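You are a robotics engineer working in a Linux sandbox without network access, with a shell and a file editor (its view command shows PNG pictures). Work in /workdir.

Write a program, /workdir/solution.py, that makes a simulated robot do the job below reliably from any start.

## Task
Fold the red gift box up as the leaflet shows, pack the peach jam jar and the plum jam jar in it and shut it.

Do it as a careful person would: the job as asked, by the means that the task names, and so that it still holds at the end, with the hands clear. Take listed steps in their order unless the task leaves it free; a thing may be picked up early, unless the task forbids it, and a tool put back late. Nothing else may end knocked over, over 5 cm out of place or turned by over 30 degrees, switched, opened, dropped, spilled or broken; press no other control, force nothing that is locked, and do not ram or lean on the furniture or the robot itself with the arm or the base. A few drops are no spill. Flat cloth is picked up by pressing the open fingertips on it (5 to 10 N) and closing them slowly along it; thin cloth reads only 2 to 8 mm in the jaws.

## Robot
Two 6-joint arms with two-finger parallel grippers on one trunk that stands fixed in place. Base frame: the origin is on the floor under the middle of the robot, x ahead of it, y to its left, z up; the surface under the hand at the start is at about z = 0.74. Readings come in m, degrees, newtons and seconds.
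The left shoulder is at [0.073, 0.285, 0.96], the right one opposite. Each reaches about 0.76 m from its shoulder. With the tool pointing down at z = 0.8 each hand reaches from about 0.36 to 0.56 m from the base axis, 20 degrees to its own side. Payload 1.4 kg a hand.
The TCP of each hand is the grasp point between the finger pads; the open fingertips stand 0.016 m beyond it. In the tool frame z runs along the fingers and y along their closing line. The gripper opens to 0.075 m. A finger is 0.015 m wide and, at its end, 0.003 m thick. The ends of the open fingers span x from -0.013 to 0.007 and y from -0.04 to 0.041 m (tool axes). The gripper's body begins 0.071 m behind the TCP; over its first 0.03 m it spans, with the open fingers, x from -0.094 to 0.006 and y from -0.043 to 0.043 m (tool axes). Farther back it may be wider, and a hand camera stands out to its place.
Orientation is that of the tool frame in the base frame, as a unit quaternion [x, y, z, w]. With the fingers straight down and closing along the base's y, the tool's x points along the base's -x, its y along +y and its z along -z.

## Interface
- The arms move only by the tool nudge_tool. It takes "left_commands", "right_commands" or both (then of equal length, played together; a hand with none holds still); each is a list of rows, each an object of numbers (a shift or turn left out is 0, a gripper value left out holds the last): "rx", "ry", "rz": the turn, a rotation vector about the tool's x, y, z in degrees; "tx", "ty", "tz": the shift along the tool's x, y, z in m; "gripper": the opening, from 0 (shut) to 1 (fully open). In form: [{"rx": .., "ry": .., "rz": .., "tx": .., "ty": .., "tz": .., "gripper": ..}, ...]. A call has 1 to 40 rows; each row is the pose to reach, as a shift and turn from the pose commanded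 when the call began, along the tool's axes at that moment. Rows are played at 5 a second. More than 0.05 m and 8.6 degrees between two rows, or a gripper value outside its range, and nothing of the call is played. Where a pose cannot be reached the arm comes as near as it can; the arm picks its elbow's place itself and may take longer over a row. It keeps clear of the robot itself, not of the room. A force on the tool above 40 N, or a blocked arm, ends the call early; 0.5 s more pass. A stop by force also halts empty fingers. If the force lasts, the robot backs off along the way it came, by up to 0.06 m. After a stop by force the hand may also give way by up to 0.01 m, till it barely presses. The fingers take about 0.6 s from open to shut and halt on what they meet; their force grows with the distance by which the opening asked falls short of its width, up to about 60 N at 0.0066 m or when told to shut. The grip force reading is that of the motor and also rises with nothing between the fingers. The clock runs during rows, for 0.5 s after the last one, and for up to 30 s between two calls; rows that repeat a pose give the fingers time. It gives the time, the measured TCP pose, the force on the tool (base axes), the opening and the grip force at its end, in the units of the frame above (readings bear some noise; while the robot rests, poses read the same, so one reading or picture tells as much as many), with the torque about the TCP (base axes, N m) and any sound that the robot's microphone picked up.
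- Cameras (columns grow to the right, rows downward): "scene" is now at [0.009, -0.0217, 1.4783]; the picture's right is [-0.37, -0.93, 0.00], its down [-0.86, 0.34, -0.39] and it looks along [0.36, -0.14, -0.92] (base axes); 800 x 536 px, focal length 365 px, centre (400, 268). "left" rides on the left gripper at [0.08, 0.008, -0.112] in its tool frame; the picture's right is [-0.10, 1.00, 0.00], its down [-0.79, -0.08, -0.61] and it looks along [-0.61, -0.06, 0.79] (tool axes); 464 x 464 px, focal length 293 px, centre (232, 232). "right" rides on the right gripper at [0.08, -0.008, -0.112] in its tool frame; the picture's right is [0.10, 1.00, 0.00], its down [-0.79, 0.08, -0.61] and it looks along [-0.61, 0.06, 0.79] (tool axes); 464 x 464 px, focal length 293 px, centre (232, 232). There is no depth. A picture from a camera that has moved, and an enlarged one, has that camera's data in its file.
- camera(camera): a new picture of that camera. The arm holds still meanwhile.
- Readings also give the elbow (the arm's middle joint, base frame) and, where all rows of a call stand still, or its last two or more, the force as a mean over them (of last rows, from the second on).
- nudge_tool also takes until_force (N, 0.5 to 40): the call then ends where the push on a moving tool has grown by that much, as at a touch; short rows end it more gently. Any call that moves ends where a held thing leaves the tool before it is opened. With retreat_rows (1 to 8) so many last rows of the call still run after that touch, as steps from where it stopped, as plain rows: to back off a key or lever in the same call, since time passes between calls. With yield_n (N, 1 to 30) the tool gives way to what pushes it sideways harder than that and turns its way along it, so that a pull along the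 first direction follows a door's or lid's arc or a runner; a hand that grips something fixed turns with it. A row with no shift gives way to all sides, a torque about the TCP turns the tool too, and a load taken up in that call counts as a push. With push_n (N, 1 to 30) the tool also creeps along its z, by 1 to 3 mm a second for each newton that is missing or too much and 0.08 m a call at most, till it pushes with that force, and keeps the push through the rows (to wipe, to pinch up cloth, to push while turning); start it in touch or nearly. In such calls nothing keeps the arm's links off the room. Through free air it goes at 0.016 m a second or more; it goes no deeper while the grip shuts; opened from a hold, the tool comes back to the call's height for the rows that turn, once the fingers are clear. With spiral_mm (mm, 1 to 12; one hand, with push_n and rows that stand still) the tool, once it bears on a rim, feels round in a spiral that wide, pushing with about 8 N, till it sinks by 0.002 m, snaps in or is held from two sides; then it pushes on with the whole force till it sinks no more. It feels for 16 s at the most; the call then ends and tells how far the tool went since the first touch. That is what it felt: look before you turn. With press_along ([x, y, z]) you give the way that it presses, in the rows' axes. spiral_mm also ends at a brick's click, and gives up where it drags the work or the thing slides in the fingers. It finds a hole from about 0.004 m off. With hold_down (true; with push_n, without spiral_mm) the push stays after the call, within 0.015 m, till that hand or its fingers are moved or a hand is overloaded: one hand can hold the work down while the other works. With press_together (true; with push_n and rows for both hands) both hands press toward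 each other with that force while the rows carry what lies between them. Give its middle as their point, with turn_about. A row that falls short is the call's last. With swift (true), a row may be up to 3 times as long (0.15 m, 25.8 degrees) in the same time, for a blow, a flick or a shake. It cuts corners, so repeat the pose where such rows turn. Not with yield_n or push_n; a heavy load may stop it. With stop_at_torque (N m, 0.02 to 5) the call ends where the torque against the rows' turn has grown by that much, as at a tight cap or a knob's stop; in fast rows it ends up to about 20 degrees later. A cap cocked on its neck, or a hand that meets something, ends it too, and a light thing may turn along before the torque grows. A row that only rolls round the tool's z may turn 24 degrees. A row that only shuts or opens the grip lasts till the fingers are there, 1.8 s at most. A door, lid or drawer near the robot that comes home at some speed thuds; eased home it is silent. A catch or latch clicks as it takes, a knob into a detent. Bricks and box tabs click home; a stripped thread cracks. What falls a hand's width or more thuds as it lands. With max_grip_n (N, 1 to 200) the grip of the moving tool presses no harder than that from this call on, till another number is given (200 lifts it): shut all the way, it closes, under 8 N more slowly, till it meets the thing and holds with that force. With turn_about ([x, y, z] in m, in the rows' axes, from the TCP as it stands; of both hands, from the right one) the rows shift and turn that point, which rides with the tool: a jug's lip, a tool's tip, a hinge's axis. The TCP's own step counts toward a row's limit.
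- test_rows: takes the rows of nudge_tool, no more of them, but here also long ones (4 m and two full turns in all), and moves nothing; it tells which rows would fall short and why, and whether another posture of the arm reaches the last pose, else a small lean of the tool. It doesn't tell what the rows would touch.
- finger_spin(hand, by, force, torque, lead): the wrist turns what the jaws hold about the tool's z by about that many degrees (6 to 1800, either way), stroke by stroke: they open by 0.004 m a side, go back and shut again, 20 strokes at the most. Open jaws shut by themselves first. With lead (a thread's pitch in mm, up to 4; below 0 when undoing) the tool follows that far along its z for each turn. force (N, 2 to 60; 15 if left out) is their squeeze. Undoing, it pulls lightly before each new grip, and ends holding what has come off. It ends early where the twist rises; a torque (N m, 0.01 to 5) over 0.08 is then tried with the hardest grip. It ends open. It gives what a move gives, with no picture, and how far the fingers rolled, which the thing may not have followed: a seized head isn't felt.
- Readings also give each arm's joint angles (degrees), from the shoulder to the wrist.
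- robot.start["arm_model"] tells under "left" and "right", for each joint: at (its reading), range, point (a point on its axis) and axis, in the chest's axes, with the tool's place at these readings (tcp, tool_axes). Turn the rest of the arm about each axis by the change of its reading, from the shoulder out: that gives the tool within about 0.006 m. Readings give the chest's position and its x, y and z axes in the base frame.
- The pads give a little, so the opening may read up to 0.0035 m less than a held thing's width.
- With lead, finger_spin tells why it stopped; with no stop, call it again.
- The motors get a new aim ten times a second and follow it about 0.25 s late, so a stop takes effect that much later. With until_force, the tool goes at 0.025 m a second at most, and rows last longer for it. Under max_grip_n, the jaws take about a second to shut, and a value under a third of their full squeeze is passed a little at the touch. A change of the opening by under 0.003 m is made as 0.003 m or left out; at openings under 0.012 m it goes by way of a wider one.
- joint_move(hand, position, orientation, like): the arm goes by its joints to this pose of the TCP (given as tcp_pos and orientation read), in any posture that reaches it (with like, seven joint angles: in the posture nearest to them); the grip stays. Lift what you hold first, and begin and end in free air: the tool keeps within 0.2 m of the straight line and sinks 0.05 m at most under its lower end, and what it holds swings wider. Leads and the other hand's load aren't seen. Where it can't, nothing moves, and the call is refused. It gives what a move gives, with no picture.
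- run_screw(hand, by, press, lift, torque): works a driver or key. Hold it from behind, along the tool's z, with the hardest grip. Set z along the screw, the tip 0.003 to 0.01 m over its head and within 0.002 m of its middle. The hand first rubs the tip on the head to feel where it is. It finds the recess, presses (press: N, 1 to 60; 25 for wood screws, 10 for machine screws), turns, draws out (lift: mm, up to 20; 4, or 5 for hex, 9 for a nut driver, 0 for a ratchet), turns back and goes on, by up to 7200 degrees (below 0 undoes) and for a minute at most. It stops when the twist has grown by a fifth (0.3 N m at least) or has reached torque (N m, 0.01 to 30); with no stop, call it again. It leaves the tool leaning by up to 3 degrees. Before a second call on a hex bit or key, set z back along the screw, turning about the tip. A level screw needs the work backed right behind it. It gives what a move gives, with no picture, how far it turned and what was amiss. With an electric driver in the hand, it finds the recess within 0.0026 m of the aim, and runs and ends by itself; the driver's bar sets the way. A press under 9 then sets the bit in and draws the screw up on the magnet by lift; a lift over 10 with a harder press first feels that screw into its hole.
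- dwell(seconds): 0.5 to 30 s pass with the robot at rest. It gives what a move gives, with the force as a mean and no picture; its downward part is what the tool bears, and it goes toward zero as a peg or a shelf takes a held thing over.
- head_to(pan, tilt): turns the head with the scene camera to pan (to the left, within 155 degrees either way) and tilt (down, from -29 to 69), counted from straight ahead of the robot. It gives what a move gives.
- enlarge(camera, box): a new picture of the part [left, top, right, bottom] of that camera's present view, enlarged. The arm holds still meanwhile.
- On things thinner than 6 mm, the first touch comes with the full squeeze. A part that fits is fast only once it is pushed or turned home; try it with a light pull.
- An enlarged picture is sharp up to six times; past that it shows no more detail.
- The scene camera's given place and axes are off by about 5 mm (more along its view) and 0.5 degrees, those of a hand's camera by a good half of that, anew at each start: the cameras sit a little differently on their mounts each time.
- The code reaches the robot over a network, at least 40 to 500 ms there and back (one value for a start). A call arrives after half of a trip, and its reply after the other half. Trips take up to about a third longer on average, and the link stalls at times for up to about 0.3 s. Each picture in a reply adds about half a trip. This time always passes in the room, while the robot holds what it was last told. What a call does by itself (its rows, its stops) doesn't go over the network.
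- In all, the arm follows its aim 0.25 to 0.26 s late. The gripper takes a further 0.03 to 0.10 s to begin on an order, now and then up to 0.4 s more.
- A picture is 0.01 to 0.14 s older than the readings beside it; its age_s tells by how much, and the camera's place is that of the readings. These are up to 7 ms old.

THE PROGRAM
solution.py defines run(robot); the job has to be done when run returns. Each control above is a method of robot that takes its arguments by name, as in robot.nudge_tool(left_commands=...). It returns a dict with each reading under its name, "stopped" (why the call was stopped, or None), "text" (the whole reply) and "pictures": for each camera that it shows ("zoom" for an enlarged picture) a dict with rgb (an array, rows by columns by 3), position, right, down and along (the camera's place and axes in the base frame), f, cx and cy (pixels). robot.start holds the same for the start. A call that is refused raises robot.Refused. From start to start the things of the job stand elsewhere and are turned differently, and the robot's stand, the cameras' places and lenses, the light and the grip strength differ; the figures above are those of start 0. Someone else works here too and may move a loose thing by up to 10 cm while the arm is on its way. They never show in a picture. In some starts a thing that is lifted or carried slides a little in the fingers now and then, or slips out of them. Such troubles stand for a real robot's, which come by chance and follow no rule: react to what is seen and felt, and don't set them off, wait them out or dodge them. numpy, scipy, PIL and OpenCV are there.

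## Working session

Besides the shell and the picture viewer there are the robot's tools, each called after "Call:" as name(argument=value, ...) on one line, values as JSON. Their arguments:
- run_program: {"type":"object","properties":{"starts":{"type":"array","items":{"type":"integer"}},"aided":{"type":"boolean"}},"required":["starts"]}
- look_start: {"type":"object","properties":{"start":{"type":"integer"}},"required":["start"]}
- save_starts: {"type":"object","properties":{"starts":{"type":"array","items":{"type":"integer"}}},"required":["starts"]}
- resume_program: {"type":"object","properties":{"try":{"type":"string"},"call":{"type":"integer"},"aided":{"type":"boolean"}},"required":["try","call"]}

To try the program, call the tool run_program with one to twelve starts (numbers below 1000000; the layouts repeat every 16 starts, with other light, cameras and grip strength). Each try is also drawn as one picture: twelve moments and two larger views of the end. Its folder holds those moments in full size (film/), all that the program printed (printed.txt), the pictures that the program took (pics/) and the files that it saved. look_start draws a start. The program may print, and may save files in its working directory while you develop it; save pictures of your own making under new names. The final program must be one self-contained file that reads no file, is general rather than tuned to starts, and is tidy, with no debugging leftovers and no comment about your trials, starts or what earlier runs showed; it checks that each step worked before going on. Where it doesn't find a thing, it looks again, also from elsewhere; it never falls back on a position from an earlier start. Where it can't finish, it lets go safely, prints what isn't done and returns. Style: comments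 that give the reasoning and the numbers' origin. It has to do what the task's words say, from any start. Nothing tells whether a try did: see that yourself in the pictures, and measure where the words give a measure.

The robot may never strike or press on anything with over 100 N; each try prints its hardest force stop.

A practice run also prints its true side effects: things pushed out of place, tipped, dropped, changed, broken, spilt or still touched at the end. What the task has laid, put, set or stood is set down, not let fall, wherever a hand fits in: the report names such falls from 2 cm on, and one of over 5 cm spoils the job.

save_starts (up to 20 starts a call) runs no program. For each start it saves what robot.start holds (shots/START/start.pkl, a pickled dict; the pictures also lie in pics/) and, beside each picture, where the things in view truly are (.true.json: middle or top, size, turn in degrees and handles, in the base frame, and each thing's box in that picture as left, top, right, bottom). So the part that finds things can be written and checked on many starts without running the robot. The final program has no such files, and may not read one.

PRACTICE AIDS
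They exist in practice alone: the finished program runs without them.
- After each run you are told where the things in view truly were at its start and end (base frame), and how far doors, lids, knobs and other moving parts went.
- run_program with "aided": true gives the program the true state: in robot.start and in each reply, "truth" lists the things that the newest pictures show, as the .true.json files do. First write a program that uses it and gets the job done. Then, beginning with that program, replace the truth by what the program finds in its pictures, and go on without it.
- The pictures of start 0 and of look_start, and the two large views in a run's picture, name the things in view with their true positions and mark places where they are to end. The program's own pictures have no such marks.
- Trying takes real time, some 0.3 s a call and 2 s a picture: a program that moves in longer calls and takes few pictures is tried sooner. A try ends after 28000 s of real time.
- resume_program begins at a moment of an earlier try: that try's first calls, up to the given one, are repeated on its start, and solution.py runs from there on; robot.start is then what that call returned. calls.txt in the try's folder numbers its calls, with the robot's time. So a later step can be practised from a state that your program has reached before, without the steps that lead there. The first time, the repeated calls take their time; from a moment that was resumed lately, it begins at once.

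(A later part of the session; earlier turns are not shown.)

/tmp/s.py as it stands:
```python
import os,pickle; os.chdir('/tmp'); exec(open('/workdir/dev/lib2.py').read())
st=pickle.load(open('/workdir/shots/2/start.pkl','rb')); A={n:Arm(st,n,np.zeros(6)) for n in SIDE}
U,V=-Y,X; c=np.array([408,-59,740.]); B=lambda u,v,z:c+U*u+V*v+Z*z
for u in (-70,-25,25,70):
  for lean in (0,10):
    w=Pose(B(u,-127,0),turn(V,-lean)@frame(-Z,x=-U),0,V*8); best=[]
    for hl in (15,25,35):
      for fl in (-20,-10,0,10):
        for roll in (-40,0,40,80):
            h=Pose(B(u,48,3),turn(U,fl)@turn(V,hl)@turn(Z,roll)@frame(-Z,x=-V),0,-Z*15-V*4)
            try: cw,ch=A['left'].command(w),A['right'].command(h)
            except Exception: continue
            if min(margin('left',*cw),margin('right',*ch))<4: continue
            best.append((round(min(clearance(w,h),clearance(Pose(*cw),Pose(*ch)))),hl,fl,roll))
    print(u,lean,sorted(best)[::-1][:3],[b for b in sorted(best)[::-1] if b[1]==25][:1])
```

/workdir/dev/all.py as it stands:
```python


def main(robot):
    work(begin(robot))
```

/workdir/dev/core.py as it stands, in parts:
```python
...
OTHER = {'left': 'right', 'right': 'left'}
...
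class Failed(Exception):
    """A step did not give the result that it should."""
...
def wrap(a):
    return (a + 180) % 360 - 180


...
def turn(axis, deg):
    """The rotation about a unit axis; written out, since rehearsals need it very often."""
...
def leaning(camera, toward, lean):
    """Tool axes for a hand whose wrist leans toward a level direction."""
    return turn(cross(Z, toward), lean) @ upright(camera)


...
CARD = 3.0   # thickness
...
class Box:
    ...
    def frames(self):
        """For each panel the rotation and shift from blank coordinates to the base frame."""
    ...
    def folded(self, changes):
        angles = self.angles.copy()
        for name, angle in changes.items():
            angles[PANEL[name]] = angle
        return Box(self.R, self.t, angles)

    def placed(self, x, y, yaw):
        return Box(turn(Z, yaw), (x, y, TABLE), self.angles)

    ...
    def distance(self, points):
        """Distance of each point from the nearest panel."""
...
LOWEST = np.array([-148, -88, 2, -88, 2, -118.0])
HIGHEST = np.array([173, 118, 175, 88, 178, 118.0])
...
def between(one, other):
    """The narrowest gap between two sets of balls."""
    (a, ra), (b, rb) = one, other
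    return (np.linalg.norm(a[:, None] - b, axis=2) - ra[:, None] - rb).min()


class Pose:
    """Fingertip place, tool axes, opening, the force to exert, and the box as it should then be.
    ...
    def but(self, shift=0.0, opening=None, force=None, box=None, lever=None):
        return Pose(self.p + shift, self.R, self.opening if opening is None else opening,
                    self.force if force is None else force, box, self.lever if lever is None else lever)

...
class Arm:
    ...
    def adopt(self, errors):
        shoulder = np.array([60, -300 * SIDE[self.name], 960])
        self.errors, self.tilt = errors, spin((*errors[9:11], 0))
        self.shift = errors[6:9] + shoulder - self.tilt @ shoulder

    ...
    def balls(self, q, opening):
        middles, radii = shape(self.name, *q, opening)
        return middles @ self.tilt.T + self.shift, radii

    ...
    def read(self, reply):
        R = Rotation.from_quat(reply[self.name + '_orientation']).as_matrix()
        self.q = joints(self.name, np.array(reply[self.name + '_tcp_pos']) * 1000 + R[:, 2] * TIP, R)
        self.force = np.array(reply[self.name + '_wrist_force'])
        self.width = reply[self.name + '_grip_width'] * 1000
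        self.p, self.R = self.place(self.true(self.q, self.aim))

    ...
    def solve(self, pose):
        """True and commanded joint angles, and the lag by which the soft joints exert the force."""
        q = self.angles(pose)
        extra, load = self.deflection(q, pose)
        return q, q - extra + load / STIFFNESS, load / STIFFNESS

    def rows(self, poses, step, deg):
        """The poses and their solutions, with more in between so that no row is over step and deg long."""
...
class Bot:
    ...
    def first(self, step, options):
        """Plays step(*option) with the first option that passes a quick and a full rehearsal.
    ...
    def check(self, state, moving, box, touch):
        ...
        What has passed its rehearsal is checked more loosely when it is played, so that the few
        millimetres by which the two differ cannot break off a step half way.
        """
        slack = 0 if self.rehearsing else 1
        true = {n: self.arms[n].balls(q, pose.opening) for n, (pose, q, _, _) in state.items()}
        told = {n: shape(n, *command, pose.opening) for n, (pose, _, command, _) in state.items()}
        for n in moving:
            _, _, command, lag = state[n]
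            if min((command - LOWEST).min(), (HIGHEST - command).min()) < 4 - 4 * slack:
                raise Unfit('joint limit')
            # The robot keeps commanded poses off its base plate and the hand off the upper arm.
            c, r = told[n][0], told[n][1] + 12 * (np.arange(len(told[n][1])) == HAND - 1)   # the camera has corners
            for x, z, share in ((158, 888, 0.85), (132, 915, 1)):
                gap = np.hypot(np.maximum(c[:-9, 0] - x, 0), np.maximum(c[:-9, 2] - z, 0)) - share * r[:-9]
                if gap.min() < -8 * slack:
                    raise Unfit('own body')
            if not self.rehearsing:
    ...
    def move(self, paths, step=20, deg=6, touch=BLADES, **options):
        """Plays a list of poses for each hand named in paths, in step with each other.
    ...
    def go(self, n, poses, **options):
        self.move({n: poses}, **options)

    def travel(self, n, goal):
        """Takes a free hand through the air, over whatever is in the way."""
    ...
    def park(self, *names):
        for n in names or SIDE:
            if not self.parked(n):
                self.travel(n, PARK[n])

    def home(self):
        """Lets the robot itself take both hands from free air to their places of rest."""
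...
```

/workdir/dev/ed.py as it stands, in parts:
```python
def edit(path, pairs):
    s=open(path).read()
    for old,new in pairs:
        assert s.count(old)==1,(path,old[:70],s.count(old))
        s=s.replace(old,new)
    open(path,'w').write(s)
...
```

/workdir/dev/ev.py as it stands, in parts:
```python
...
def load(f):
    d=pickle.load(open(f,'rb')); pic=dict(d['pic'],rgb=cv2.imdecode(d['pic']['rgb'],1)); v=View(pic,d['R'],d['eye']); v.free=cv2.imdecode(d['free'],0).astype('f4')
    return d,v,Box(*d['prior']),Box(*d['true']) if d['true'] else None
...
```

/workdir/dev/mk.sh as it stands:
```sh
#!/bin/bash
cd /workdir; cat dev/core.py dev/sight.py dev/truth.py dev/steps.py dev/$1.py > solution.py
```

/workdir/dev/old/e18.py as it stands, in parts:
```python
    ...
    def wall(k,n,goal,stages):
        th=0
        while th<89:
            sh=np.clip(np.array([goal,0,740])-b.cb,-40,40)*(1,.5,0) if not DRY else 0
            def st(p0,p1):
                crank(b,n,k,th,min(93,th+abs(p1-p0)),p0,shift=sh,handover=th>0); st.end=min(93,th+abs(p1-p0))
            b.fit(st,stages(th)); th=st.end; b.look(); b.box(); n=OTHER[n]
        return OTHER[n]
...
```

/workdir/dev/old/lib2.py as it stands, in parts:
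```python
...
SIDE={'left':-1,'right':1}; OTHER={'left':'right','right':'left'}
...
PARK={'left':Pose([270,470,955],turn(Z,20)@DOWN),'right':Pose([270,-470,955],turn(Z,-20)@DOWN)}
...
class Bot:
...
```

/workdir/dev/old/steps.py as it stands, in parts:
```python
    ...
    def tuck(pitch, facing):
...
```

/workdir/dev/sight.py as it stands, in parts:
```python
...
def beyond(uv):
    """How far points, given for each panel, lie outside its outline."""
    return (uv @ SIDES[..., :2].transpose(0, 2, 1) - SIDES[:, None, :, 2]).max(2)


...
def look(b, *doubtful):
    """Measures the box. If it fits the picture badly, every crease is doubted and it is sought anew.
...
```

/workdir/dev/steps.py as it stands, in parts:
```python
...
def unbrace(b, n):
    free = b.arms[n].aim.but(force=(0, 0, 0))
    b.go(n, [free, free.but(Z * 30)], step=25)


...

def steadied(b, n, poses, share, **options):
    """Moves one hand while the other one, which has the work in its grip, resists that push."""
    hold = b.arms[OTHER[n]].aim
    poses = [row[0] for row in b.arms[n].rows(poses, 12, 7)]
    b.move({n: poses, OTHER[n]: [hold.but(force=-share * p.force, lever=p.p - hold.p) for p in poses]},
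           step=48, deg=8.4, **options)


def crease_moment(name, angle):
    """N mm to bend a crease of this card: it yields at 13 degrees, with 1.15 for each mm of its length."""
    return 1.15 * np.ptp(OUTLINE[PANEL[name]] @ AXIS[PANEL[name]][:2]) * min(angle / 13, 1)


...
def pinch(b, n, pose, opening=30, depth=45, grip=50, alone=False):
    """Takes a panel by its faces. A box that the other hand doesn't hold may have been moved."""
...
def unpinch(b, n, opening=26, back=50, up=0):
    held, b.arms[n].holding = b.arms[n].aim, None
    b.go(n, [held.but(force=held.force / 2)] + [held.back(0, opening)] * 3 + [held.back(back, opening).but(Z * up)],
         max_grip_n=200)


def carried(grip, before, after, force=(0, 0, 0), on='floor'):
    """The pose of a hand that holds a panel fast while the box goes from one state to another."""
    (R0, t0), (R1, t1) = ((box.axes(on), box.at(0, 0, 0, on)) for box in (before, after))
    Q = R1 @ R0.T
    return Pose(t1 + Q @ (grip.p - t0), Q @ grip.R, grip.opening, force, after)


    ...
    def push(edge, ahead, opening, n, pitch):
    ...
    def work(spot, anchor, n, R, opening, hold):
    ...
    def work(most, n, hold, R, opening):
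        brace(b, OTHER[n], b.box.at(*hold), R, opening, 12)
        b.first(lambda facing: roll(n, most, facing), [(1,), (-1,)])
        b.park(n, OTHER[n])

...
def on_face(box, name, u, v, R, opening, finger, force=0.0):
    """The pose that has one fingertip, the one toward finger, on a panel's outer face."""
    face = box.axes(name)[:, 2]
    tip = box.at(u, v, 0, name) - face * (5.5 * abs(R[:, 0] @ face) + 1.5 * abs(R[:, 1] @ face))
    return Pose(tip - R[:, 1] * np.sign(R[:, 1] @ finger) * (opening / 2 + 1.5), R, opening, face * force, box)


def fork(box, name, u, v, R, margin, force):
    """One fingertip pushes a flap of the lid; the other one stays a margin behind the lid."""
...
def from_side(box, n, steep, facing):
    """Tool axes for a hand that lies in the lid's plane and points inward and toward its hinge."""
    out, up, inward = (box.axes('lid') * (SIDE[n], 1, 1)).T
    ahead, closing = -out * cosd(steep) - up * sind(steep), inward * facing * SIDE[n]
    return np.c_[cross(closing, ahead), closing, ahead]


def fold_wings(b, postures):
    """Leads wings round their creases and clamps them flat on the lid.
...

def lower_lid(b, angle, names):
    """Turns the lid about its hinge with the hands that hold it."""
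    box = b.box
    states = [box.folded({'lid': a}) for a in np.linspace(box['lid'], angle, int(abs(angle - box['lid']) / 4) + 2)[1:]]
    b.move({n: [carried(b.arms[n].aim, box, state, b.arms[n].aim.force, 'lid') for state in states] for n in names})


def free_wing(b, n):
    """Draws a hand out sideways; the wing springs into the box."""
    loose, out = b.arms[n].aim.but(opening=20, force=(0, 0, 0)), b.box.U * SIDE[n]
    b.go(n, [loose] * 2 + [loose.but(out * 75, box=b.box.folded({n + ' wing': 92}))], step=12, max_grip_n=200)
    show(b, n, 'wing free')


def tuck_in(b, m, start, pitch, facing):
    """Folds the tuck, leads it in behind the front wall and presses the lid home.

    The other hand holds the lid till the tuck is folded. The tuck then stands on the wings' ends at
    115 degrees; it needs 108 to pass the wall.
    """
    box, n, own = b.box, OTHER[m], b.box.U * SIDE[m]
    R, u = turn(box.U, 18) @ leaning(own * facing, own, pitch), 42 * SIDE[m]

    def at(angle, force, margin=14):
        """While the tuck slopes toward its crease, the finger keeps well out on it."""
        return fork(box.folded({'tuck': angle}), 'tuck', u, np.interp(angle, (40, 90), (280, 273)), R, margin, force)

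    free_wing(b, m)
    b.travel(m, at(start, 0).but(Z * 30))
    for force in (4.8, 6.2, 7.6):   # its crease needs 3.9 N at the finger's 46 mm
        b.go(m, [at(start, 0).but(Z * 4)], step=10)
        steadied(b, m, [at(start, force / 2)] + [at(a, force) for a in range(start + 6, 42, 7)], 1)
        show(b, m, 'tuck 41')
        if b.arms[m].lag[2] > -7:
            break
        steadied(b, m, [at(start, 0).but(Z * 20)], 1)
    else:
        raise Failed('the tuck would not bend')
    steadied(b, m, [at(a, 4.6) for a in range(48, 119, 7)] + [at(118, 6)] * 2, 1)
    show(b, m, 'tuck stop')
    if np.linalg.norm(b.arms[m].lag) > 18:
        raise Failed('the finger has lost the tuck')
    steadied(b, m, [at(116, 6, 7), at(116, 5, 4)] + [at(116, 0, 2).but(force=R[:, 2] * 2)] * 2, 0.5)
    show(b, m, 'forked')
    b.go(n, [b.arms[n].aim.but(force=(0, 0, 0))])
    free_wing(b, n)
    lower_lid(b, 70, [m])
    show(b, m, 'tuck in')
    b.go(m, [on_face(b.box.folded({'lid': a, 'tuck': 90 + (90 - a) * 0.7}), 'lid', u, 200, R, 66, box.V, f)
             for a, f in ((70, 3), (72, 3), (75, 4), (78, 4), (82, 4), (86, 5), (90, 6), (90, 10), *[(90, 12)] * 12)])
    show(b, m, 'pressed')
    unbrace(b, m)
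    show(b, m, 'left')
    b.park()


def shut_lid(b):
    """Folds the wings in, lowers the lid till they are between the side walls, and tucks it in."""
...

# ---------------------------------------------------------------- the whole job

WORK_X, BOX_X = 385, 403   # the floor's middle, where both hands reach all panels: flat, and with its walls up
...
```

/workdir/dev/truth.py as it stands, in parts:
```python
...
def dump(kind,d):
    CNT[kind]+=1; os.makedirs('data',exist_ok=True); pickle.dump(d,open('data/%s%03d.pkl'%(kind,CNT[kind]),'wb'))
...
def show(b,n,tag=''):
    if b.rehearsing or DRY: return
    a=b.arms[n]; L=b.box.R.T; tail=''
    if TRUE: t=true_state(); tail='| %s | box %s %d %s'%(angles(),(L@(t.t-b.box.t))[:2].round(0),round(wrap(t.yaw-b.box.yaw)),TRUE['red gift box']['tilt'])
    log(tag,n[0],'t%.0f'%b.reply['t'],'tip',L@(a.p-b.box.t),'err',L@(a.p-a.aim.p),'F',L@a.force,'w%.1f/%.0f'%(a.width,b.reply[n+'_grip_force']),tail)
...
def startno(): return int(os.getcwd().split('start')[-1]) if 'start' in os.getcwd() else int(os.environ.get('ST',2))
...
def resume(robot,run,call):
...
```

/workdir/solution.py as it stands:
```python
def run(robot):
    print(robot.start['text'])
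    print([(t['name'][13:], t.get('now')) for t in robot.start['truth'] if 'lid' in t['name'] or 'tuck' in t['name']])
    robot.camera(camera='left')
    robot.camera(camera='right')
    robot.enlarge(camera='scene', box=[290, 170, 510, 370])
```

Call:
resume_program(try="065_start311", call=321, aided=true)

```text
start 311: the program ran to its end; ended at 728 s after 3 calls; force stops 0; side effects: jam box lid is still touched; jam box flap is still touched; picture: runs/067_start311/film.png
truly, at the start (base frame, m): red gift box middle [0.398, -0.094, 0.741], turned 178.0 degrees; peach jam jar middle [0.338, 0.173, 0.761], turned 95.0 degrees; red gift box inside top [0.398, -0.098, 0.743], turned 178.0 degrees; plum jam jar middle [0.26, -0.433, 0.761], turned -97.0 degrees; red gift box right lid wing middle [0.285, -0.27, 0.741], turned to 0.0 degrees (shut 90.0, open 0.0); red gift box lid middle [0.392, -0.274, 0.741], turned to -0.0 degrees (shut 90.0, open 0.0); red gift box tuck flap middle [0.389, -0.359, 0.741], turned to -0.0 degrees (shut 90.0, open 0.0); red gift box right back ear middle [0.28, -0.179, 0.741], turned to 0.0 degrees (shut 90.0, open 0.0); red gift box back wall middle [0.395, -0.185, 0.741], turned to -0.0 degrees (shut 90.0, open 0.0); red gift box right front ear middle [0.286, -0.001, 0.741], turned to -0.0 degrees (shut 90.0, open 0.0); red gift box left lid wing middle [0.499, -0.277, 0.741], turned to 0.0 degrees (shut 90.0, open 0.0); red gift box right outer wall middle [0.271, -0.09, 0.741], turned to -0.0 degrees (shut 90.0, open 0.0); red gift box right wall top middle [0.233, -0.089, 0.741], turned to 0.0 degrees (shut 90.0, open 0.0); red gift box front wall middle [0.401, -0.004, 0.741], turned to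 0.0 degrees (shut 90.0, open 0.0); red gift box left back ear middle [0.51, -0.187, 0.741], turned to 0.0 degrees (shut 90.0, open 0.0); red gift box right inner wall middle [0.197, -0.088, 0.741], turned to 0.0 degrees (shut 90.0, open 0.0)
truly, at the end (base frame, m): red gift box middle [0.43, -0.008, 0.741], turned -97.0 degrees; peach jam jar middle [0.429, 0.027, 0.764], turned 88.0 degrees; plum jam jar middle [0.419, -0.041, 0.764], turned -105.0 degrees; red gift box tuck flap middle [0.372, -0.001, 0.81], turned to 90.5 degrees (shut 90.0, open 0.0); red gift box right wall top middle [0.419, -0.098, 0.81], turned to 89.5 degrees (shut 90.0, open 0.0); red gift box left lid wing middle [0.435, 0.07, 0.8], turned to 100.1 degrees (shut 90.0, open 0.0); red gift box front wall middle [0.374, -0.001, 0.775], turned to 90.9 degrees (shut 90.0, open 0.0); red gift box lid middle [0.432, -0.008, 0.824], turned to 73.1 degrees (shut 90.0, open 0.0); red gift box right lid wing middle [0.416, -0.083, 0.801], turned to 103.2 degrees (shut 90.0, open 0.0); red gift box left wall top middle [0.441, 0.082, 0.81], turned to 89.0 degrees (shut 90.0, open 0.0); red gift box left front ear middle [0.41, 0.085, 0.774], turned to 89.5 degrees (shut 90.0, open 0.0); red gift box right outer wall middle [0.418, -0.101, 0.776], turned to 89.6 degrees (shut 90.0, open 0.0); red gift box right inner wall middle [0.419, -0.094, 0.776], turned to 89.9 degrees (shut 90.0, open 0.0); red gift box left inner wall middle [0.44, 0.078, 0.776], turned to 90.4 degrees (shut 90.0, open 0.0); red gift box left outer wall middle [0.441, 0.085, 0.776], turned to 89.6 degrees (shut 90.0, open 0.0); red gift box back wall middle [0.485, -0.015, 0.776], turned to 91.1 degrees (shut 90.0, open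 0.0)
truly, parts that move: red gift box right lid wing turns from 90 (shut) to 0 (open) degrees: 0 at the start, 0 to 172 on the way, 103.2 at the end; red gift box lid turns from 90 (shut) to 0 (open) degrees: -0 at the start, -1.2 to 73.1 on the way, 73.1 at the end; red gift box tuck flap turns from 90 (shut) to 0 (open) degrees: -0 at the start, -0 to 114.7 on the way, 90.5 at the end; red gift box right back ear turns from 90 (shut) to 0 (open) degrees: 0 at the start, 0 to 172 on the way, 89.5 at the end; red gift box back wall turns from 90 (shut) to 0 (open) degrees: -0 at the start, -0 to 91.1 on the way, 91.1 at the end; red gift box right front ear turns from 90 (shut) to 0 (open) degrees: -0 at the start, -71 to 165.1 on the way, 89.5 at the end; red gift box left lid wing turns from 90 (shut) to 0 (open) degrees: 0 at the start, 0 to 172 on the way, 100.1 at the end; red gift box right outer wall turns from 90 (shut) to 0 (open) degrees: -0 at the start, -0.1 to 90.4 on the way, 89.6 at the end
t: 727.4
left_tcp_pos: [0.3814, 0.0388, 0.8318]
left_orientation: [0.689, 0.632, 0.146, 0.325]
left_wrist_force: [-0.4, 0.7, 3.8]
left_wrist_torque: [0.04, 0.03, -0.05]
left_grip_width: 0.0442
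left_grip_force: 1.2
left_joint angles: [50.7, 21.3, 0.0, 128.9, -8.7, 107.8, -50.5]
left_elbow: [0.133, 0.2101, 1.206]
right_tcp_pos: [0.4134, -0.1331, 0.8611]
right_orientation: [0.407, 0.703, 0.58, -0.064]
right_wrist_force: [1.3, 0.9, -0.1]
right_wrist_torque: [-0.01, -0.01, -0.03]
right_grip_width: 0.0197
right_grip_force: 0.1
right_joint angles: [0.1, 36.0, 0.0, 137.7, -44.0, 30.0, 90.7]
right_elbow: [0.235, -0.2999, 1.1739]
left joints allow a turn about the tool's z of: [60.0, -170.0]
chest position: [-0.0, 0.0001, 0.96]
chest axes: [[1.0, 0.0, 0.0], [0.0, 1.0, 0.0], [0.0, 0.0, 1.0]]
head pan, tilt: [-0.1, 60.1]
[('tuck flap', 90.9), ('left lid wing', 100.1), ('lid', 72.8), ('right lid wing', 103.2)]
```

```bash
cd /workdir; export OMP_NUM_THREADS=1; nproc; dev/mk.sh all; cat > /tmp/errs.py <<'E'
import glob,pickle,numpy as np,os
np.set_printoptions(precision=1,suppress=True,linewidth=200)
E={}
for d in sorted(glob.glob('/workdir/runs/0[56]*_start*/ck')):
    cks=sorted(int(os.path.basename(f)[:-4]) for f in glob.glob(d+'/*.pkl'))
    try: x=pickle.load(open(d+'/%d.pkl'%cks[-1],'rb'))
    except Exception as e: continue
    A=x[1]
    if len(A['left']['errors'])==17 and len(A['left']['shots'])>5: E[d.split('start')[1][:-3]]={n:A[n]['errors'] for n in A}
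print(len(E)); M=np.array([e[n] for e in E.values() for n in e]); print(M.mean(0)); print(M.std(0)); print(M.min(0)); print(M.max(0))
for k in ('311','312'): print(k,E[k]['left'],E[k]['right'],sep='\n')
pickle.dump(E,open('/workdir/dev/errs.pkl','wb'))
E
python3 /tmp/errs.py; CK=066_start312:317 AT="(406,3,-87.5)" python3 dev/dry.py 8 | tail; for at in "406,3,-90" "400,0,-90" "395,0,-90" "406,3,-93"; do echo $at; CK=066_start312:317 AT="($at)" python3 dev/dry.py 8 | tail -12; done
```

```text
1
38
[-0.  -0.1  0.3  0.3 -0.2  0.3  1.8  0.2 -0.6  0.  -0.9 -0.8  0.   0.5  0.   0.   0. ]
[0.5 0.4 0.4 1.8 1.4 2.3 9.4 5.2 2.2 0.2 0.3 1.9 1.5 2.6 0.2 0.1 0.1]
[ -1.   -1.3  -0.7  -4.1  -3.2  -4.5 -18.4 -11.7  -6.9  -0.6  -1.7  -5.9  -3.9  -6.2  -0.4  -0.3  -0.3]
[ 1.1  0.6  1.2  4.3  1.9  4.8 25.5 12.1  4.1  0.4 -0.2  3.8  4.6  7.3  0.6  0.4  0.2]
311
[ -0.2   0.5   0.2  -1.5   0.2  -0.2 -18.4   5.9   2.4   0.1  -1.2  -1.6   3.1   0.6  -0.    0.3   0.1]
[-0.1 -0.4  0.5  2.8 -0.8 -0.7  3.   7.4 -1.1 -0.4 -0.6 -5.9  2.   3.4  0.1  0.1 -0. ]
312
[-0.2 -0.  -0.5  0.1  0.6 -4.4  3.9  1.7 -1.   0.  -0.6 -0.1 -0.2  1.3  0.  -0.2  0. ]
[-0.6  0.2  0.2 -1.5 -2.7 -0.8  3.6  6.4  1.2 -0.4 -1.3 -2.8  0.5  6.1  0.3  0.   0. ]
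-- shut_lid [406.   3.] -88 front=89 back=89 LFE=95 LBE=95 LO=89 LT=78 LI=97 RFE=92 RBE=94 RO=103 RT=82 RI=100
    no {'shut_lid.hold:joint limit': 2}
FIT shut_lid.hold ['left', 45, 1] 
FIT shut_lid.first_wing ['left', [30, -1]] 
    no {'shut_lid.last_wings:joint limit': 3, 'shut_lid.last_wings:box': 2}
FIT shut_lid.last_wings ['left', {'left': (20, 1)}] 
FIT tuck_in ['.', 'left', 0, 15, 1] 
-- done [406.   3.] -88 front=89 back=89 lid=90 tuck=90 LFE=95 LBE=95 LO=89 LT=78 LI=97 LW=172 RFE=92 RBE=94 RO=103 RT=82 RI=100 RW=92

rows 284 calls 30 sim~ 83.80000000000001 cpu 5
406,3,-90
shut lid
-- shut_lid [406.   3.] -90 front=89 back=89 LFE=95 LBE=95 LO=89 LT=78 LI=97 RFE=92 RBE=94 RO=103 RT=82 RI=100
FIT shut_lid.hold ['left', 45, -1] 
FIT shut_lid.first_wing ['left', [30, -1]] 
    no {'shut_lid.last_wings:joint limit': 3, 'shut_lid.last_wings:box': 2}
FIT shut_lid.last_wings ['left', {'left': (20, 1)}] 
FIT tuck_in ['.', 'left', 0, 15, 1] 
-- done [406.   3.] -90 front=89 back=89 lid=90 tuck=90 LFE=95 LBE=95 LO=89 LT=78 LI=97 LW=172 RFE=92 RBE=94 RO=103 RT=82 RI=100 RW=92

rows 303 calls 30 sim~ 87.6 cpu 5
400,0,-90
shut lid
-- shut_lid [400.   0.] -90 front=89 back=89 LFE=95 LBE=95 LO=89 LT=78 LI=97 RFE=92 RBE=94 RO=103 RT=82 RI=100
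FIT shut_lid.hold ['left', 45, -1] 
FIT shut_lid.first_wing ['left', [30, -1]] 
    no {'shut_lid.last_wings:joint limit': 3, 'shut_lid.last_wings:box': 2}
FIT shut_lid.last_wings ['left', {'left': (20, 1)}] 
FIT tuck_in ['.', 'left', 0, 15, 1] 
-- done [400.   0.] -90 front=89 back=89 lid=90 tuck=90 LFE=95 LBE=95 LO=89 LT=78 LI=97 LW=172 RFE=92 RBE=94 RO=103 RT=82 RI=100 RW=92

rows 304 calls 30 sim~ 87.80000000000001 cpu 5
395,0,-90
shut lid
-- shut_lid [395.   0.] -90 front=89 back=89 LFE=95 LBE=95 LO=89 LT=78 LI=97 RFE=92 RBE=94 RO=103 RT=82 RI=100
FIT shut_lid.hold ['left', 45, -1] 
FIT shut_lid.first_wing ['left', [30, -1]] 
    no {'shut_lid.last_wings:joint limit': 3, 'shut_lid.last_wings:box': 2}
FIT shut_lid.last_wings ['left', {'left': (20, 1)}] 
FIT tuck_in ['.', 'left', 0, 15, 1] 
-- done [395.   0.] -90 front=89 back=89 lid=90 tuck=90 LFE=95 LBE=95 LO=89 LT=78 LI=97 LW=172 RFE=92 RBE=94 RO=103 RT=82 RI=100 RW=92

rows 305 calls 30 sim~ 88.0 cpu 5
406,3,-93
shut lid
-- shut_lid [406.   3.] -93 front=89 back=89 LFE=95 LBE=95 LO=89 LT=78 LI=97 RFE=92 RBE=94 RO=103 RT=82 RI=100
    no {'shut_lid.hold:joint limit': 1}
FIT shut_lid.hold ['right', 45, -1] 
FIT shut_lid.first_wing ['right', [30, -1]] 
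    no {'shut_lid.last_wings:joint limit': 3, 'shut_lid.last_wings:box': 2}
FIT shut_lid.last_wings ['right', {'right': (20, 1)}] 
FIT tuck_in ['.', 'right', 0, 15, 1] 
-- done [406.   3.] -93 front=89 back=89 lid=90 tuck=90 LFE=95 LBE=95 LO=89 LT=78 LI=97 LW=92 RFE=92 RBE=94 RO=103 RT=82 RI=100 RW=172

rows 306 calls 30 sim~ 88.2 cpu 6
```

```bash
cd /workdir; export OMP_NUM_THREADS=1; cat > dev/mc.py <<'E'
"""Planning test: python3 dev/mc.py <step> <count> [seed]; random arm errors and box places, no physics."""
import sys,pickle,os,collections,traceback,time,numpy as np
src=''.join(open('/workdir/dev/%s.py'%f).read() for f in('core','sight','truth','steps'))
os.makedirs(f'/tmp/d{os.getpid()}'); os.chdir(f'/tmp/d{os.getpid()}'); exec(compile(src,'all.py','exec')); DRY=True
st=pickle.load(open('/workdir/shots/2/start.pkl','rb')); st['text']=''; ERR=pickle.load(open('/workdir/dev/errs.pkl','rb'))
class Rb:
    start=st; Refused=KeyError
    def nudge_tool(s,**k): pass
    def joint_move(s,**k): pass
def note(s,r):
    s.clicks+=2
    for a in s.arms.values(): a.width=7 if a.width==3 else a.width
Bot.note=note; look=lambda b,*a:None; confirm=lambda b:None
FITS=[]; NO=collections.Counter()
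def trace(b,step,option,why):
    if 'travel' in step.__qualname__: return
    if why: NO[step.__name__+':'+why]+=1
    else: FITS.append((step.__name__,[o for o in option if isinstance(o,(str,int,tuple,dict))]))
WHY=collections.Counter(); _check=Bot.check; SPAN={}
def check(b,state,moving,box,touch):
    where=lambda:'/'.join([f.name for f in traceback.extract_stack() if f.filename=='all.py' and f.name not in('first','go','move','<lambda>','steadied','play','work')][-2:])
    try: _check(b,state,moving,box,touch)
    except Unfit as e:
        if os.environ.get('WHY'):
            msg=''
            for n in moving:
                pose,q,cmd,lag=state[n]; c,r=b.arms[n].balls(q,pose.opening)
                if str(e)=='joint limit': msg+=''.join(' %s q%d%s'%(n[0],i+1,'-+'[int(cmd[i]>(LOWEST[i]+HIGHEST[i])/2)]) for i in range(6) if min(cmd[i]-LOWEST[i],HIGHEST[i]-cmd[i])<4)
                if str(e)=='box':
                    d=(box.distance(c)-r)[touch:]; i=d.argmin()+touch; R,t=box.frames(); loc=(c[i]-t[:,None])@R
                    j=np.hypot(np.maximum(beyond(loc[:,None,:2])[:,0],0),np.maximum(np.abs(loc[...,2]-1.5)-1.5,0)).argmin()
                    if d.min()<3: msg+=' %s %s %s'%(n[0],(pose.R.T@(c[i]-pose.p)).round(0),PANELS[j][0])
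            WHY[where(),str(e),msg]+=1
        raise
Bot.check=check
UP={'front':89,'back':90,**{s+' '+k:a for s in SIDE for k,a in (('outer',90),('top',81),('inner',99),('front ear',90),('back ear',90))}}
def make(seed,spread=1.0):
    g=np.random.default_rng(seed); b=Bot(Rb()); keys=list(ERR)
    for n,a in b.arms.items():
        a.adopt(ERROR_MEAN+(ERR[keys[g.integers(len(keys))]][n]-ERROR_MEAN)*1.15*g.choice([-1,1])); a.aim=PARK[n]; a.command=a.solve(PARK[n])[1]; a.p,a.R=a.aim.p,a.aim.R
    b.room=g.choice([590,620,700,760]); j=lambda s,m:np.clip(g.normal()*s*spread,-m*spread,m*spread)
    b.box=Box(turn(Z,-90+j(3,8)),(BOX_X+j(9,22),j(6,15),TABLE)).folded({**UP,'back':89+j(1.5,3),'lid':j(1.5,3)})
    return b,g
if __name__=='__main__':
    what,count=sys.argv[1],int(sys.argv[2]); first=int(sys.argv[3]) if len(sys.argv)>3 else 0; res=collections.Counter(); used=collections.Counter(); t0=time.time()
    for seed in range(first,first+count):
        b,g=make(seed,float(os.environ.get('S',1))); FITS.clear(); NO.clear(); b.margin=int(os.environ.get('M',0))
        if what=='retry': b.box=b.box.folded({'lid':g.uniform(25,62),'tuck':g.uniform(30,65),'left wing':100,'right wing':103})
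        box=b.box
        try: shut_lid(b); res['ok']+=1; used.update(str(f) for f in FITS)
        except Unfit as e: res['unfit']+=1; print(seed,box.t[:2].round(0),round(box.yaw),'lid %.0f'%box['lid'],'played' if FITS else '',dict(NO.most_common(4)))
    print(dict(res),'%.1fs each'%((time.time()-t0)/count)); [print('  ',v,k) for k,v in sorted(used.items())]
    for k,v in WHY.most_common(int(os.environ.get('WHY',0))): print(v,*k)
E
WHY=25 timeout 560 python3 dev/mc.py lid 50
```

```text
Traceback (most recent call last):
  File "/workdir/dev/mc.py", line 22, in check
    try: _check(b,state,moving,box,touch)
         ~~~~~~^^^^^^^^^^^^^^^^^^^^^^^^^^
  File "all.py", line 565, in check
Unfit: box

During handling of the above exception, another exception occurred:

Traceback (most recent call last):
  File "/workdir/dev/mc.py", line 50, in <module>
    try: shut_lid(b); res['ok']+=1; used.update(str(f) for f in FITS)
         ~~~~~~~~^^^
  File "all.py", line 1916, in shut_lid
  File "all.py", line 511, in first
  File "all.py", line 1901, in hold
  File "all.py", line 509, in first
  File "all.py", line 1906, in first_wing
  File "all.py", line 509, in first
  File "all.py", line 1912, in last_wings
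  File "all.py", line 509, in first
  File "all.py", line 1861, in tuck_in
  File "all.py", line 652, in travel
  File "all.py", line 509, in first
  File "all.py", line 652, in <lambda>
  File "all.py", line 637, in go
  File "all.py", line 603, in move
  File "/workdir/dev/mc.py", line 31, in check
    j=np.hypot(np.maximum(beyond(loc[:,None,:2])[:,0],0),np.maximum(np.abs(loc[...,2]-1.5)-1.5,0)).argmin()
                          ~~~~~~^^^^^^^^^^^^^^^^
  File "all.py", line 703, in beyond
ValueError: matmul: Input operand 1 has a mismatch in its core dimension 0, with gufunc signature (n?,k),(k,m?)->(n?,m?) (size 2 is different from 3)
```

```bash
cd /workdir; export OMP_NUM_THREADS=1; sed -i 's/beyond(loc\[:,None,:2\])\[:,0\]/beyond(loc[...,:2])/' dev/mc.py; WHY=25 timeout 560 python3 dev/mc.py lid 50
```

```text
2 [419.   7.] -97 lid 1  {'first_wing:joint limit': 24, 'hold:joint limit': 6, 'first_wing:out of reach': 6, 'hold:out of reach': 2}
12 [418.  -7.] -88 lid -2  {'first_wing:joint limit': 24, 'last_wings:joint limit': 20, 'first_wing:leaflet': 16, 'last_wings:leaflet': 12}
14 [400.   7.] -98 lid 1  {'first_wing:joint limit': 32, 'hold:joint limit': 5, 'first_wing:out of reach': 3, 'hold:out of reach': 3}
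24 [400.  -1.] -91 lid -2  {'first_wing:joint limit': 40, 'last_wings:joint limit': 32, 'hold:joint limit': 8}
25 [403.   6.] -97 lid -1  {'first_wing:joint limit': 24, 'hold:joint limit': 8, 'first_wing:leaflet': 6}
29 [404.  -1.] -91 lid -0  {'last_wings:joint limit': 64, 'first_wing:joint limit': 40, 'hold:joint limit': 8}
36 [413.   1.] -91 lid 0  {'last_wings:joint limit': 64, 'first_wing:joint limit': 40, 'hold:joint limit': 8}
39 [392.   2.] -93 lid 3  {'last_wings:joint limit': 96, 'first_wing:joint limit': 40, 'hold:joint limit': 8}
49 [404.   1.] -95 lid -2  {'first_wing:joint limit': 28, 'first_wing:leaflet': 12, 'hold:joint limit': 8}
{'ok': 41, 'unfit': 9} 4.4s each
   24 ('first_wing', ['left', (30, -1)])
   5 ('first_wing', ['left', (35, -1)])
   11 ('first_wing', ['right', (30, -1)])
   1 ('first_wing', ['right', (35, -1)])
   26 ('hold', ['left', 45, -1])
   3 ('hold', ['left', 45, 1])
   10 ('hold', ['right', 45, -1])
   2 ('hold', ['right', 45, 1])
   9 ('last_wings', ['left', {'left': (20, 1)}])
   14 ('last_wings', ['left', {'left': (30, -1)}])
   6 ('last_wings', ['left', {'left': (40, -1)}])
   6 ('last_wings', ['right', {'right': (20, 1)}])
   6 ('last_wings', ['right', {'right': (40, -1)}])
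   29 ('tuck_in', ['left', 0, 15, 1])
   12 ('tuck_in', ['right', 0, 15, 1])
405 last_wings/fold_wings joint limit  l q6+
345 tuck_in/travel box  l [  4. -12.  -2.] lid
302 last_wings/fold_wings joint limit  r q6+
261 first_wing/fold_wings joint limit  r q6+
190 tuck_in/travel box  l [  4. -12.  -2.] left wing
175 tuck_in/travel box  l [ 4. 12. -2.] left wing
175 tuck_in/travel box  l [ 4. 12. -2.] lid
105 tuck_in/travel box  r [ 4. 12. -2.] right wing
95 tuck_in/travel box  r [ 4. 12. -2.] lid
91 first_wing/fold_wings joint limit  l q6+
81 fold_wings/travel leaflet 
80 tuck_in/travel box  l [ -5. -12.  -2.] left wing
79 fold_wings/travel joint limit  l q4+
75 last_wings/fold_wings box  l [-80.  10. -84.] tuck
60 last_wings/fold_wings box  r [-80. -10. -84.] tuck
45 last_wings/fold_wings box  l [-56.  10. -84.] tuck
40 tuck_in/travel box  r [  4. -12.  -2.] right wing
35 tuck_in/travel box  r [  4. -12.  -2.] lid
30 tuck_in/travel box  l [ -5. -12.  -2.] lid
30 last_wings/fold_wings box  r [-56. -10. -84.] tuck
30 tuck_in/travel box  r [-5. 12. -2.] right wing
30 tuck_in/travel box  r [-5. 12. -2.] lid
10 fold_wings/travel joint limit  r q4+
5 hold/pinch joint limit  r q6+
4 last_wings/fold_wings leaflet 
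```

```bash
cd /workdir; export OMP_NUM_THREADS=1; cat > /tmp/s1.py <<'E'
import sys; sys.argv=['x']; __name__='m'; exec(open('/workdir/dev/mc.py').read())
print([(j['range']) for j in st['arm_model']['right']['joints']] if 'joints' in st['arm_model']['right'] else st['arm_model']['right'])
b,g=make(0); a=b.arms['right']; a.adopt(ERROR_MEAN); n='right'
def q(x,yaw,lid,steep,facing,wing,tw=0):
    box=Box(turn(Z,yaw),(x,0,TABLE)).folded({**UP,'lid':lid,n+' wing':wing}); R=from_side(box.folded({'lid':lid+tw}),n,steep,facing)
    p=fork(box,n+' wing',127,190,R,np.interp(wing,(105,135),(16,0)),2.6) if wing<170 else Pose(box.at(40,190,5,'lid'),R)
    return a.solve(p)[1]
for facing in(-1,1):
  for steep in (20,30,40,50):
    print(facing,steep,' | '.join('x%d '%x+' '.join('%4.0f/%3.0f/%3.0f'%tuple(q(x,-90,l,steep,facing,w)[3:]) for l,w in((0,0),(0,90),(0,172),(47,172),(64,172))) for x in(380,420)))
for x in (360,380,400,420,440): print(x,[round(max(q(x,yaw,0,30,-1,w)[5] for w in (0,45,90,135,172))) for yaw in (-98,-94,-90,-86,-82)],[round(max(q(x,-90,0,30,-1,w,tw)[5] for w in (0,45,90,135,172))) for tw in (0,5,10,15)])
E
python3 /tmp/s1.py
```

```text
{'at': [14.31, 10.91, 0.0, 94.39, 74.64, 89.75, 14.39], 'range': [[-148.0, 173.0], [-88.0, 118.0], [0.0, 0.0], [2.0, 175.0], [-88.0, 88.0], [2.0, 178.0], [-118.0, 118.0]], 'point': [[0.06, -0.3, -0.0409], [0.0794, -0.295, 0.0], [0.0794, -0.295, 0.0], [0.1278, -0.2827, 0.2592], [0.3721, -0.2204, 0.2525], [0.4105, -0.2106, 0.1785], [0.3722, -0.2202, 0.1432]], 'axis': [[0.0, 0.0, 1.0], [-0.2471, 0.969, 0.0], [0.0, 0.0, 0.0], [-0.2471, 0.969, 0.0], [-0.2471, 0.969, 0.0], [-0.969, -0.2471, -0.001], [-0.0001, 0.0044, -1.0]], 'slides': [False, False, False, False, False, False, False], 'tcp': [0.3282, -0.2196, 0.0122], 'tool_axes': [[-1.0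, 0.0014, 0.0001], [0.0014, 1.0, 0.0044], [-0.0001, 0.0044, -1.0]]}
-1 20 x380   40/ 20/ 84   13/ 20/103   -5/ 22/120  -67/ 31/108  -88/ 33/102 | x420   46/ 20/ 84   21/ 20/102    4/ 22/118  -58/ 30/107  -79/ 31/101
-1 30 x380   41/ 30/ 87   23/ 29/101   12/ 32/113  -62/ 42/106  -89/ 45/100 | x420   48/ 30/ 87   30/ 29/100   20/ 31/111  -53/ 41/105  -80/ 43/100
-1 40 x380   44/ 40/ 90   30/ 39/101   23/ 41/111  -56/ 55/106  -90/ 59/101 | x420   50/ 40/ 90   36/ 39/100   30/ 41/109  -49/ 53/104  -80/ 57/100
-1 50 x380   48/ 50/ 94   36/ 48/102   32/ 51/111  -50/ 69/108  -88/ 75/102 | x420   54/ 50/ 93   41/ 48/101   39/ 51/109  -44/ 66/106  -80/ 71/101
1 20 x380   41/ 19/-82   15/ 20/-65    1/ 25/-51  -69/ 39/-65 -100/ 44/-74 | x420   48/ 19/-83   22/ 19/-67    9/ 24/-53  -62/ 37/-67  -90/ 40/-75
1 30 x380   44/ 29/-79   25/ 30/-67   17/ 34/-56  -60/ 54/-66  -96/ 60/-74 | x420   50/ 29/-80   32/ 29/-69   24/ 33/-59  -54/ 50/-68  -87/ 56/-75
1 40 x380   47/ 40/-75   32/ 40/-66   28/ 44/-58  -50/ 68/-65  -90/ 77/-73 | x420   53/ 40/-77   39/ 39/-69   35/ 43/-61  -46/ 64/-67  -83/ 72/-75
1 50 x380   51/ 50/-73   39/ 50/-65   38/ 54/-58  -41/ 83/-63  -81/ 94/-71 | x420   57/ 50/-74   45/ 49/-67   45/ 53/-61  -38/ 79/-66  -76/ 88/-73
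360 [128, 121, 115, 107, 100] [115, 114, 113, 113]
380 [127, 120, 113, 106, 99] [113, 113, 112, 112]
400 [126, 119, 112, 105, 98] [112, 112, 111, 111]
420 [125, 118, 111, 104, 97] [111, 111, 110, 110]
440 [124, 117, 110, 103, 96] [110, 110, 110, 109]
```

```bash
cd /workdir; export OMP_NUM_THREADS=1; mkdir -p dev/old/v2; cp dev/{core,sight,steps,end}.py dev/old/v2/; python3 - <<'E'
import sys; sys.path.insert(0,'dev')
from ed import *
between('dev/steps.py','def steadied(b, n, poses','def crease_moment','''def steadied(b, n, poses, share, **options):
    """Moves one hand while the other one, which has the lid in its grip, keeps with the lid and resists that push."""
    poses = [row[0] for row in b.arms[n].rows(poses, 12, 7)]
    holds = [carried(b.arms[OTHER[n]].aim, b.box, p.box or b.box, on='lid') for p in poses]
    b.move({n: poses, OTHER[n]: [hold.but(force=-share * p.force, lever=p.p - hold.p) for hold, p in zip(holds, poses)]},
           step=48, deg=8.4, **options)


''')
between('dev/steps.py','def lower_lid(b, angle','def free_wing','''def lead_lid(b, names, angle, x, yaw):
    """Turns the lid to an angle with the hands that hold it, and slides the box to a place meanwhile."""
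    box = b.box
    now = np.array([*box.t[:2], box.yaw, box['lid']])
    change = np.array([x - now[0], -now[1], wrap(yaw - box.yaw), angle - now[3]])
    shares = np.linspace(0, 1, int(np.abs(change / (8, 8, 2, 4)).max()) + 2)[1:]
    states = [box.placed(*place).folded({'lid': a}) for *place, a in now + shares[:, None] * change]
    b.move({n: [carried(b.arms[n].aim, box, state, on='lid') for state in states] for n in names})
    show(b, names[0] if isinstance(names, list) else 'right', 'led')


''')
between('dev/steps.py','def tuck_in(b, m','# ---------------------------------------------------------------- the whole job','''def tuck_in(b, m, start, pitch, facing):
    """Folds the tuck, leads it in behind the front wall and presses the lid home.

    The folded tuck stands on the wings' ends at 115 degrees, and needs 108 to pass the wall. Its
    push would slide the box away from a single hand, so the other one holds the lid till the tuck
    is inside, which it is from a lid angle of 58 degrees on.
    """
    box, n, own = b.box, OTHER[m], b.box.U * SIDE[m]
    R, u = turn(box.U, 18) @ leaning(own * facing, own, pitch), 42 * SIDE[m]

    def at(angle, force, lid=box['lid']):
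        """While the tuck slopes toward its crease, the finger keeps well out on it."""
        return fork(box.folded({'lid': lid, 'tuck': angle}), 'tuck', u, np.interp(angle, (40, 90), (280, 273)),
                    turn(box.U, lid - box['lid']) @ R, 14, force)

    def on_lid(angle, force):
        return on_face(b.box.folded({'lid': angle, 'tuck': 90 + (90 - angle) * 0.6}), 'lid', u, 200, R, 66, box.V, force)

    free_wing(b, m)
    b.travel(m, at(start, 0).but(Z * 30))
    for force in (4.8, 6.2, 7.6):   # its crease needs 3.9 N at the finger's 46 mm
        b.go(m, [at(start, 0).but(Z * 4)], step=10)
        steadied(b, m, [at(start, force / 2)] + [at(a, force) for a in range(start + 6, 42, 7)], 1)
        show(b, m, 'tuck 41')
        if b.arms[m].lag[2] > -7:
            break
        steadied(b, m, [at(start, 0).but(Z * 20)], 1)
    else:
        raise Failed('the tuck would not bend')
    steadied(b, m, [at(a, 4.6) for a in range(48, 119, 7)] + [at(118, 6)] * 2, 1)
    show(b, m, 'tuck stop')
    if np.linalg.norm(b.arms[m].lag) > 18:
        raise Failed('the finger has lost the tuck')
    steadied(b, m, [at(118, 6, lid) for lid in np.linspace(box['lid'], HAND_OVER, 9)[1:]], 1)
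    show(b, m, 'tuck in')
    steadied(b, m, [at(110, 0, HAND_OVER)] + [on_lid(HAND_OVER, f) for f in (1, 3, 3)], 0)
    show(b, m, 'on lid')
    free_wing(b, n)
    b.go(m, [on_lid(a, f) for a, f in ((69, 3), (72, 3), (75, 4), (78, 4), (82, 4), (86, 5), (90, 6), (90, 10))]
         + [on_lid(90, 12)] * 12)
    show(b, m, 'pressed')
    unbrace(b, m)
    show(b, m, 'left')
    b.park()


HAND_OVER, LID_X = 65, 440


def shut_lid(b):
    """Folds the wings in, lowers the lid till they are between the side walls, and tucks it in."""
    postures = [(steep, facing) for steep in (30, 40, 20, 50) for facing in (-1, 1)]
    # The hand that holds the lid last turns its fingers' straight edge to the tuck. The slanting one would bar it.
    holding = [(30, -1), (25, -1), (20, -1), (35, -1), (14, -1)]
    # A half open lid is seen edge on, so after a first attempt the tuck may have any angle, even outward.
    start = 0 if b.box['lid'] < 15 else -21
    b.box = b.box.folded({'tuck': start})

    def hold(m, yaw, *posture):
        """The other wrist will be near the end of its roll; each degree that the box is turned spares it two."""
        grip = Pose(b.box.at(66 * SIDE[m], 205, CARD / 2, 'lid'), from_side(b.box, m, *posture))
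        pinch(b, m, grip, 36, 70, alone=True)
        lead_lid(b, [m], b.box['lid'], BOX_X, -90 - yaw * SIDE[m])
        b.first(first_wing, [(m, posture) for posture in holding])

    def first_wing(m, posture):
        fold_wings(b, {OTHER[m]: posture})
        unpinch(b, m, 32, 85)
        b.first(last_wings, [(m, {m: posture}) for posture in postures])

    def last_wings(m, hands):
        fold_wings(b, hands)
        lead_lid(b, SIDE, 47, LID_X, -90 - 2 * SIDE[m])
        b.first(tuck_in, [(b, m, start, pitch, facing) for pitch in (15, 25, 0) for facing in (1, -1)])

    flat = [m for m in SIDE if b.box[m + ' wing'] < 25]
    if flat:
        b.first(hold, [(m, yaw, steep, facing) for steep in (45, 35) for facing in (-1, 1) for yaw in (3, 6, 0) for m in flat])
    else:
        b.first(last_wings, [(m, {m: one, OTHER[m]: other}) for other in holding for one in postures for m in SIDE])
    look(b, 'lid', 'tuck', 'left wing', 'right wing')


''')
edit('dev/core.py',[("            if min((command - LOWEST).min(), (HIGHEST - command).min()) < 4 - 4 * slack:",
"            if min((command - LOWEST).min(), (HIGHEST - command).min()) < (4 + min(self.margin, 0) / 2) * (1 - slack):")])
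E
cat dev/ed.py; grep -n "def tuck_in\|def lead_lid\|def free_wing\|def crease_moment\|the whole job" dev/steps.py; WHY=25 timeout 500 python3 dev/mc.py lid 40
```

```text
def edit(path, pairs):
    s=open(path).read()
    for old,new in pairs:
        assert s.count(old)==1,(path,old[:70],s.count(old))
        s=s.replace(old,new)
    open(path,'w').write(s)
def between(path,a,z,new):
    s=open(path).read(); i=s.index(a); j=s.index(z,i); open(path,'w').write(s[:i]+new+s[j:])
56:def crease_moment(name, angle):
622:def lead_lid(b, names, angle, x, yaw):
633:def free_wing(b, n):
640:def tuck_in(b, m, start, pitch, facing):
723:# ---------------------------------------------------------------- the whole job
{'ok': 40} 5.1s each
   35 ('first_wing', ['left', (30, -1)])
   4 ('first_wing', ['right', (30, -1)])
   1 ('first_wing', ['right', (35, -1)])
   34 ('hold', ['left', 3, 45, -1])
   1 ('hold', ['left', 3, 45, 1])
   5 ('hold', ['right', 3, 45, -1])
   18 ('last_wings', ['left', {'left': (20, 1)}])
   5 ('last_wings', ['left', {'left': (30, -1)}])
   12 ('last_wings', ['left', {'left': (40, -1)}])
   2 ('last_wings', ['right', {'right': (20, 1)}])
   3 ('last_wings', ['right', {'right': (40, -1)}])
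   35 ('tuck_in', ['left', 0, 15, 1])
   5 ('tuck_in', ['right', 0, 15, 1])
366 last_wings/fold_wings joint limit  l q6+
315 tuck_in/travel box  l [  4. -12.  -2.] lid
230 tuck_in/travel box  l [  4. -12.  -2.] left wing
160 tuck_in/travel box  l [ 4. 12. -2.] left wing
158 last_wings/fold_wings box  l [-80.  10. -84.] tuck
110 tuck_in/travel box  l [ 4. 12. -2.] lid
94 last_wings/fold_wings box  l [-56.  10. -84.] tuck
55 tuck_in/travel box  l [ -5. -12.  -2.] left wing
50 tuck_in/travel box  r [ 4. 12. -2.] lid
45 last_wings/fold_wings joint limit  r q6+
45 tuck_in/travel box  r [ 4. 12. -2.] right wing
40 tuck_in/travel box  l [ -5. -12.  -2.] lid
30 first_wing/fold_wings joint limit  l q6+
30 tuck_in/travel box  l [-13. -12. -12.] left wing
25 last_wings/fold_wings box  r [-80. -10. -84.] tuck
25 tuck_in/travel box  r [  4. -12.  -2.] right wing
24 last_wings/tuck_in joint limit  r q4-
24 tuck_in/travel joint limit  l q6+
15 tuck_in/travel box  r [  4. -12.  -2.] lid
10 last_wings/fold_wings box  r [-56. -10. -84.] tuck
10 tuck_in/travel box  r [-13.  12. -12.] right wing
10 tuck_in/travel box  r [-5. 12. -2.] lid
10 first_wing/fold_wings joint limit  r q6+
2 hold/lead_lid joint limit  l q6+
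1 fold_wings/travel joint limit  r q4+
```

```bash
cd /workdir; cat > dev/r1.py <<'E'


def main(robot):
    if robot.start['t'] > 740 and startno() == 311:
        b = resume(robot, '066_start311', 293)
        b.reply = robot.start
        b.home()
        b.box = b.box.folded({'lid': 90, 'tuck': 90, 'left wing': 100, 'right wing': 100})
        look(b, 'lid', 'tuck', 'left wing', 'right wing')
    else:
        b = resume(robot, '066_start%d' % startno(), {311: 293, 312: 317}[startno()])
    work(b)
E
dev/mk.sh r1
```

```text
(no output)
```

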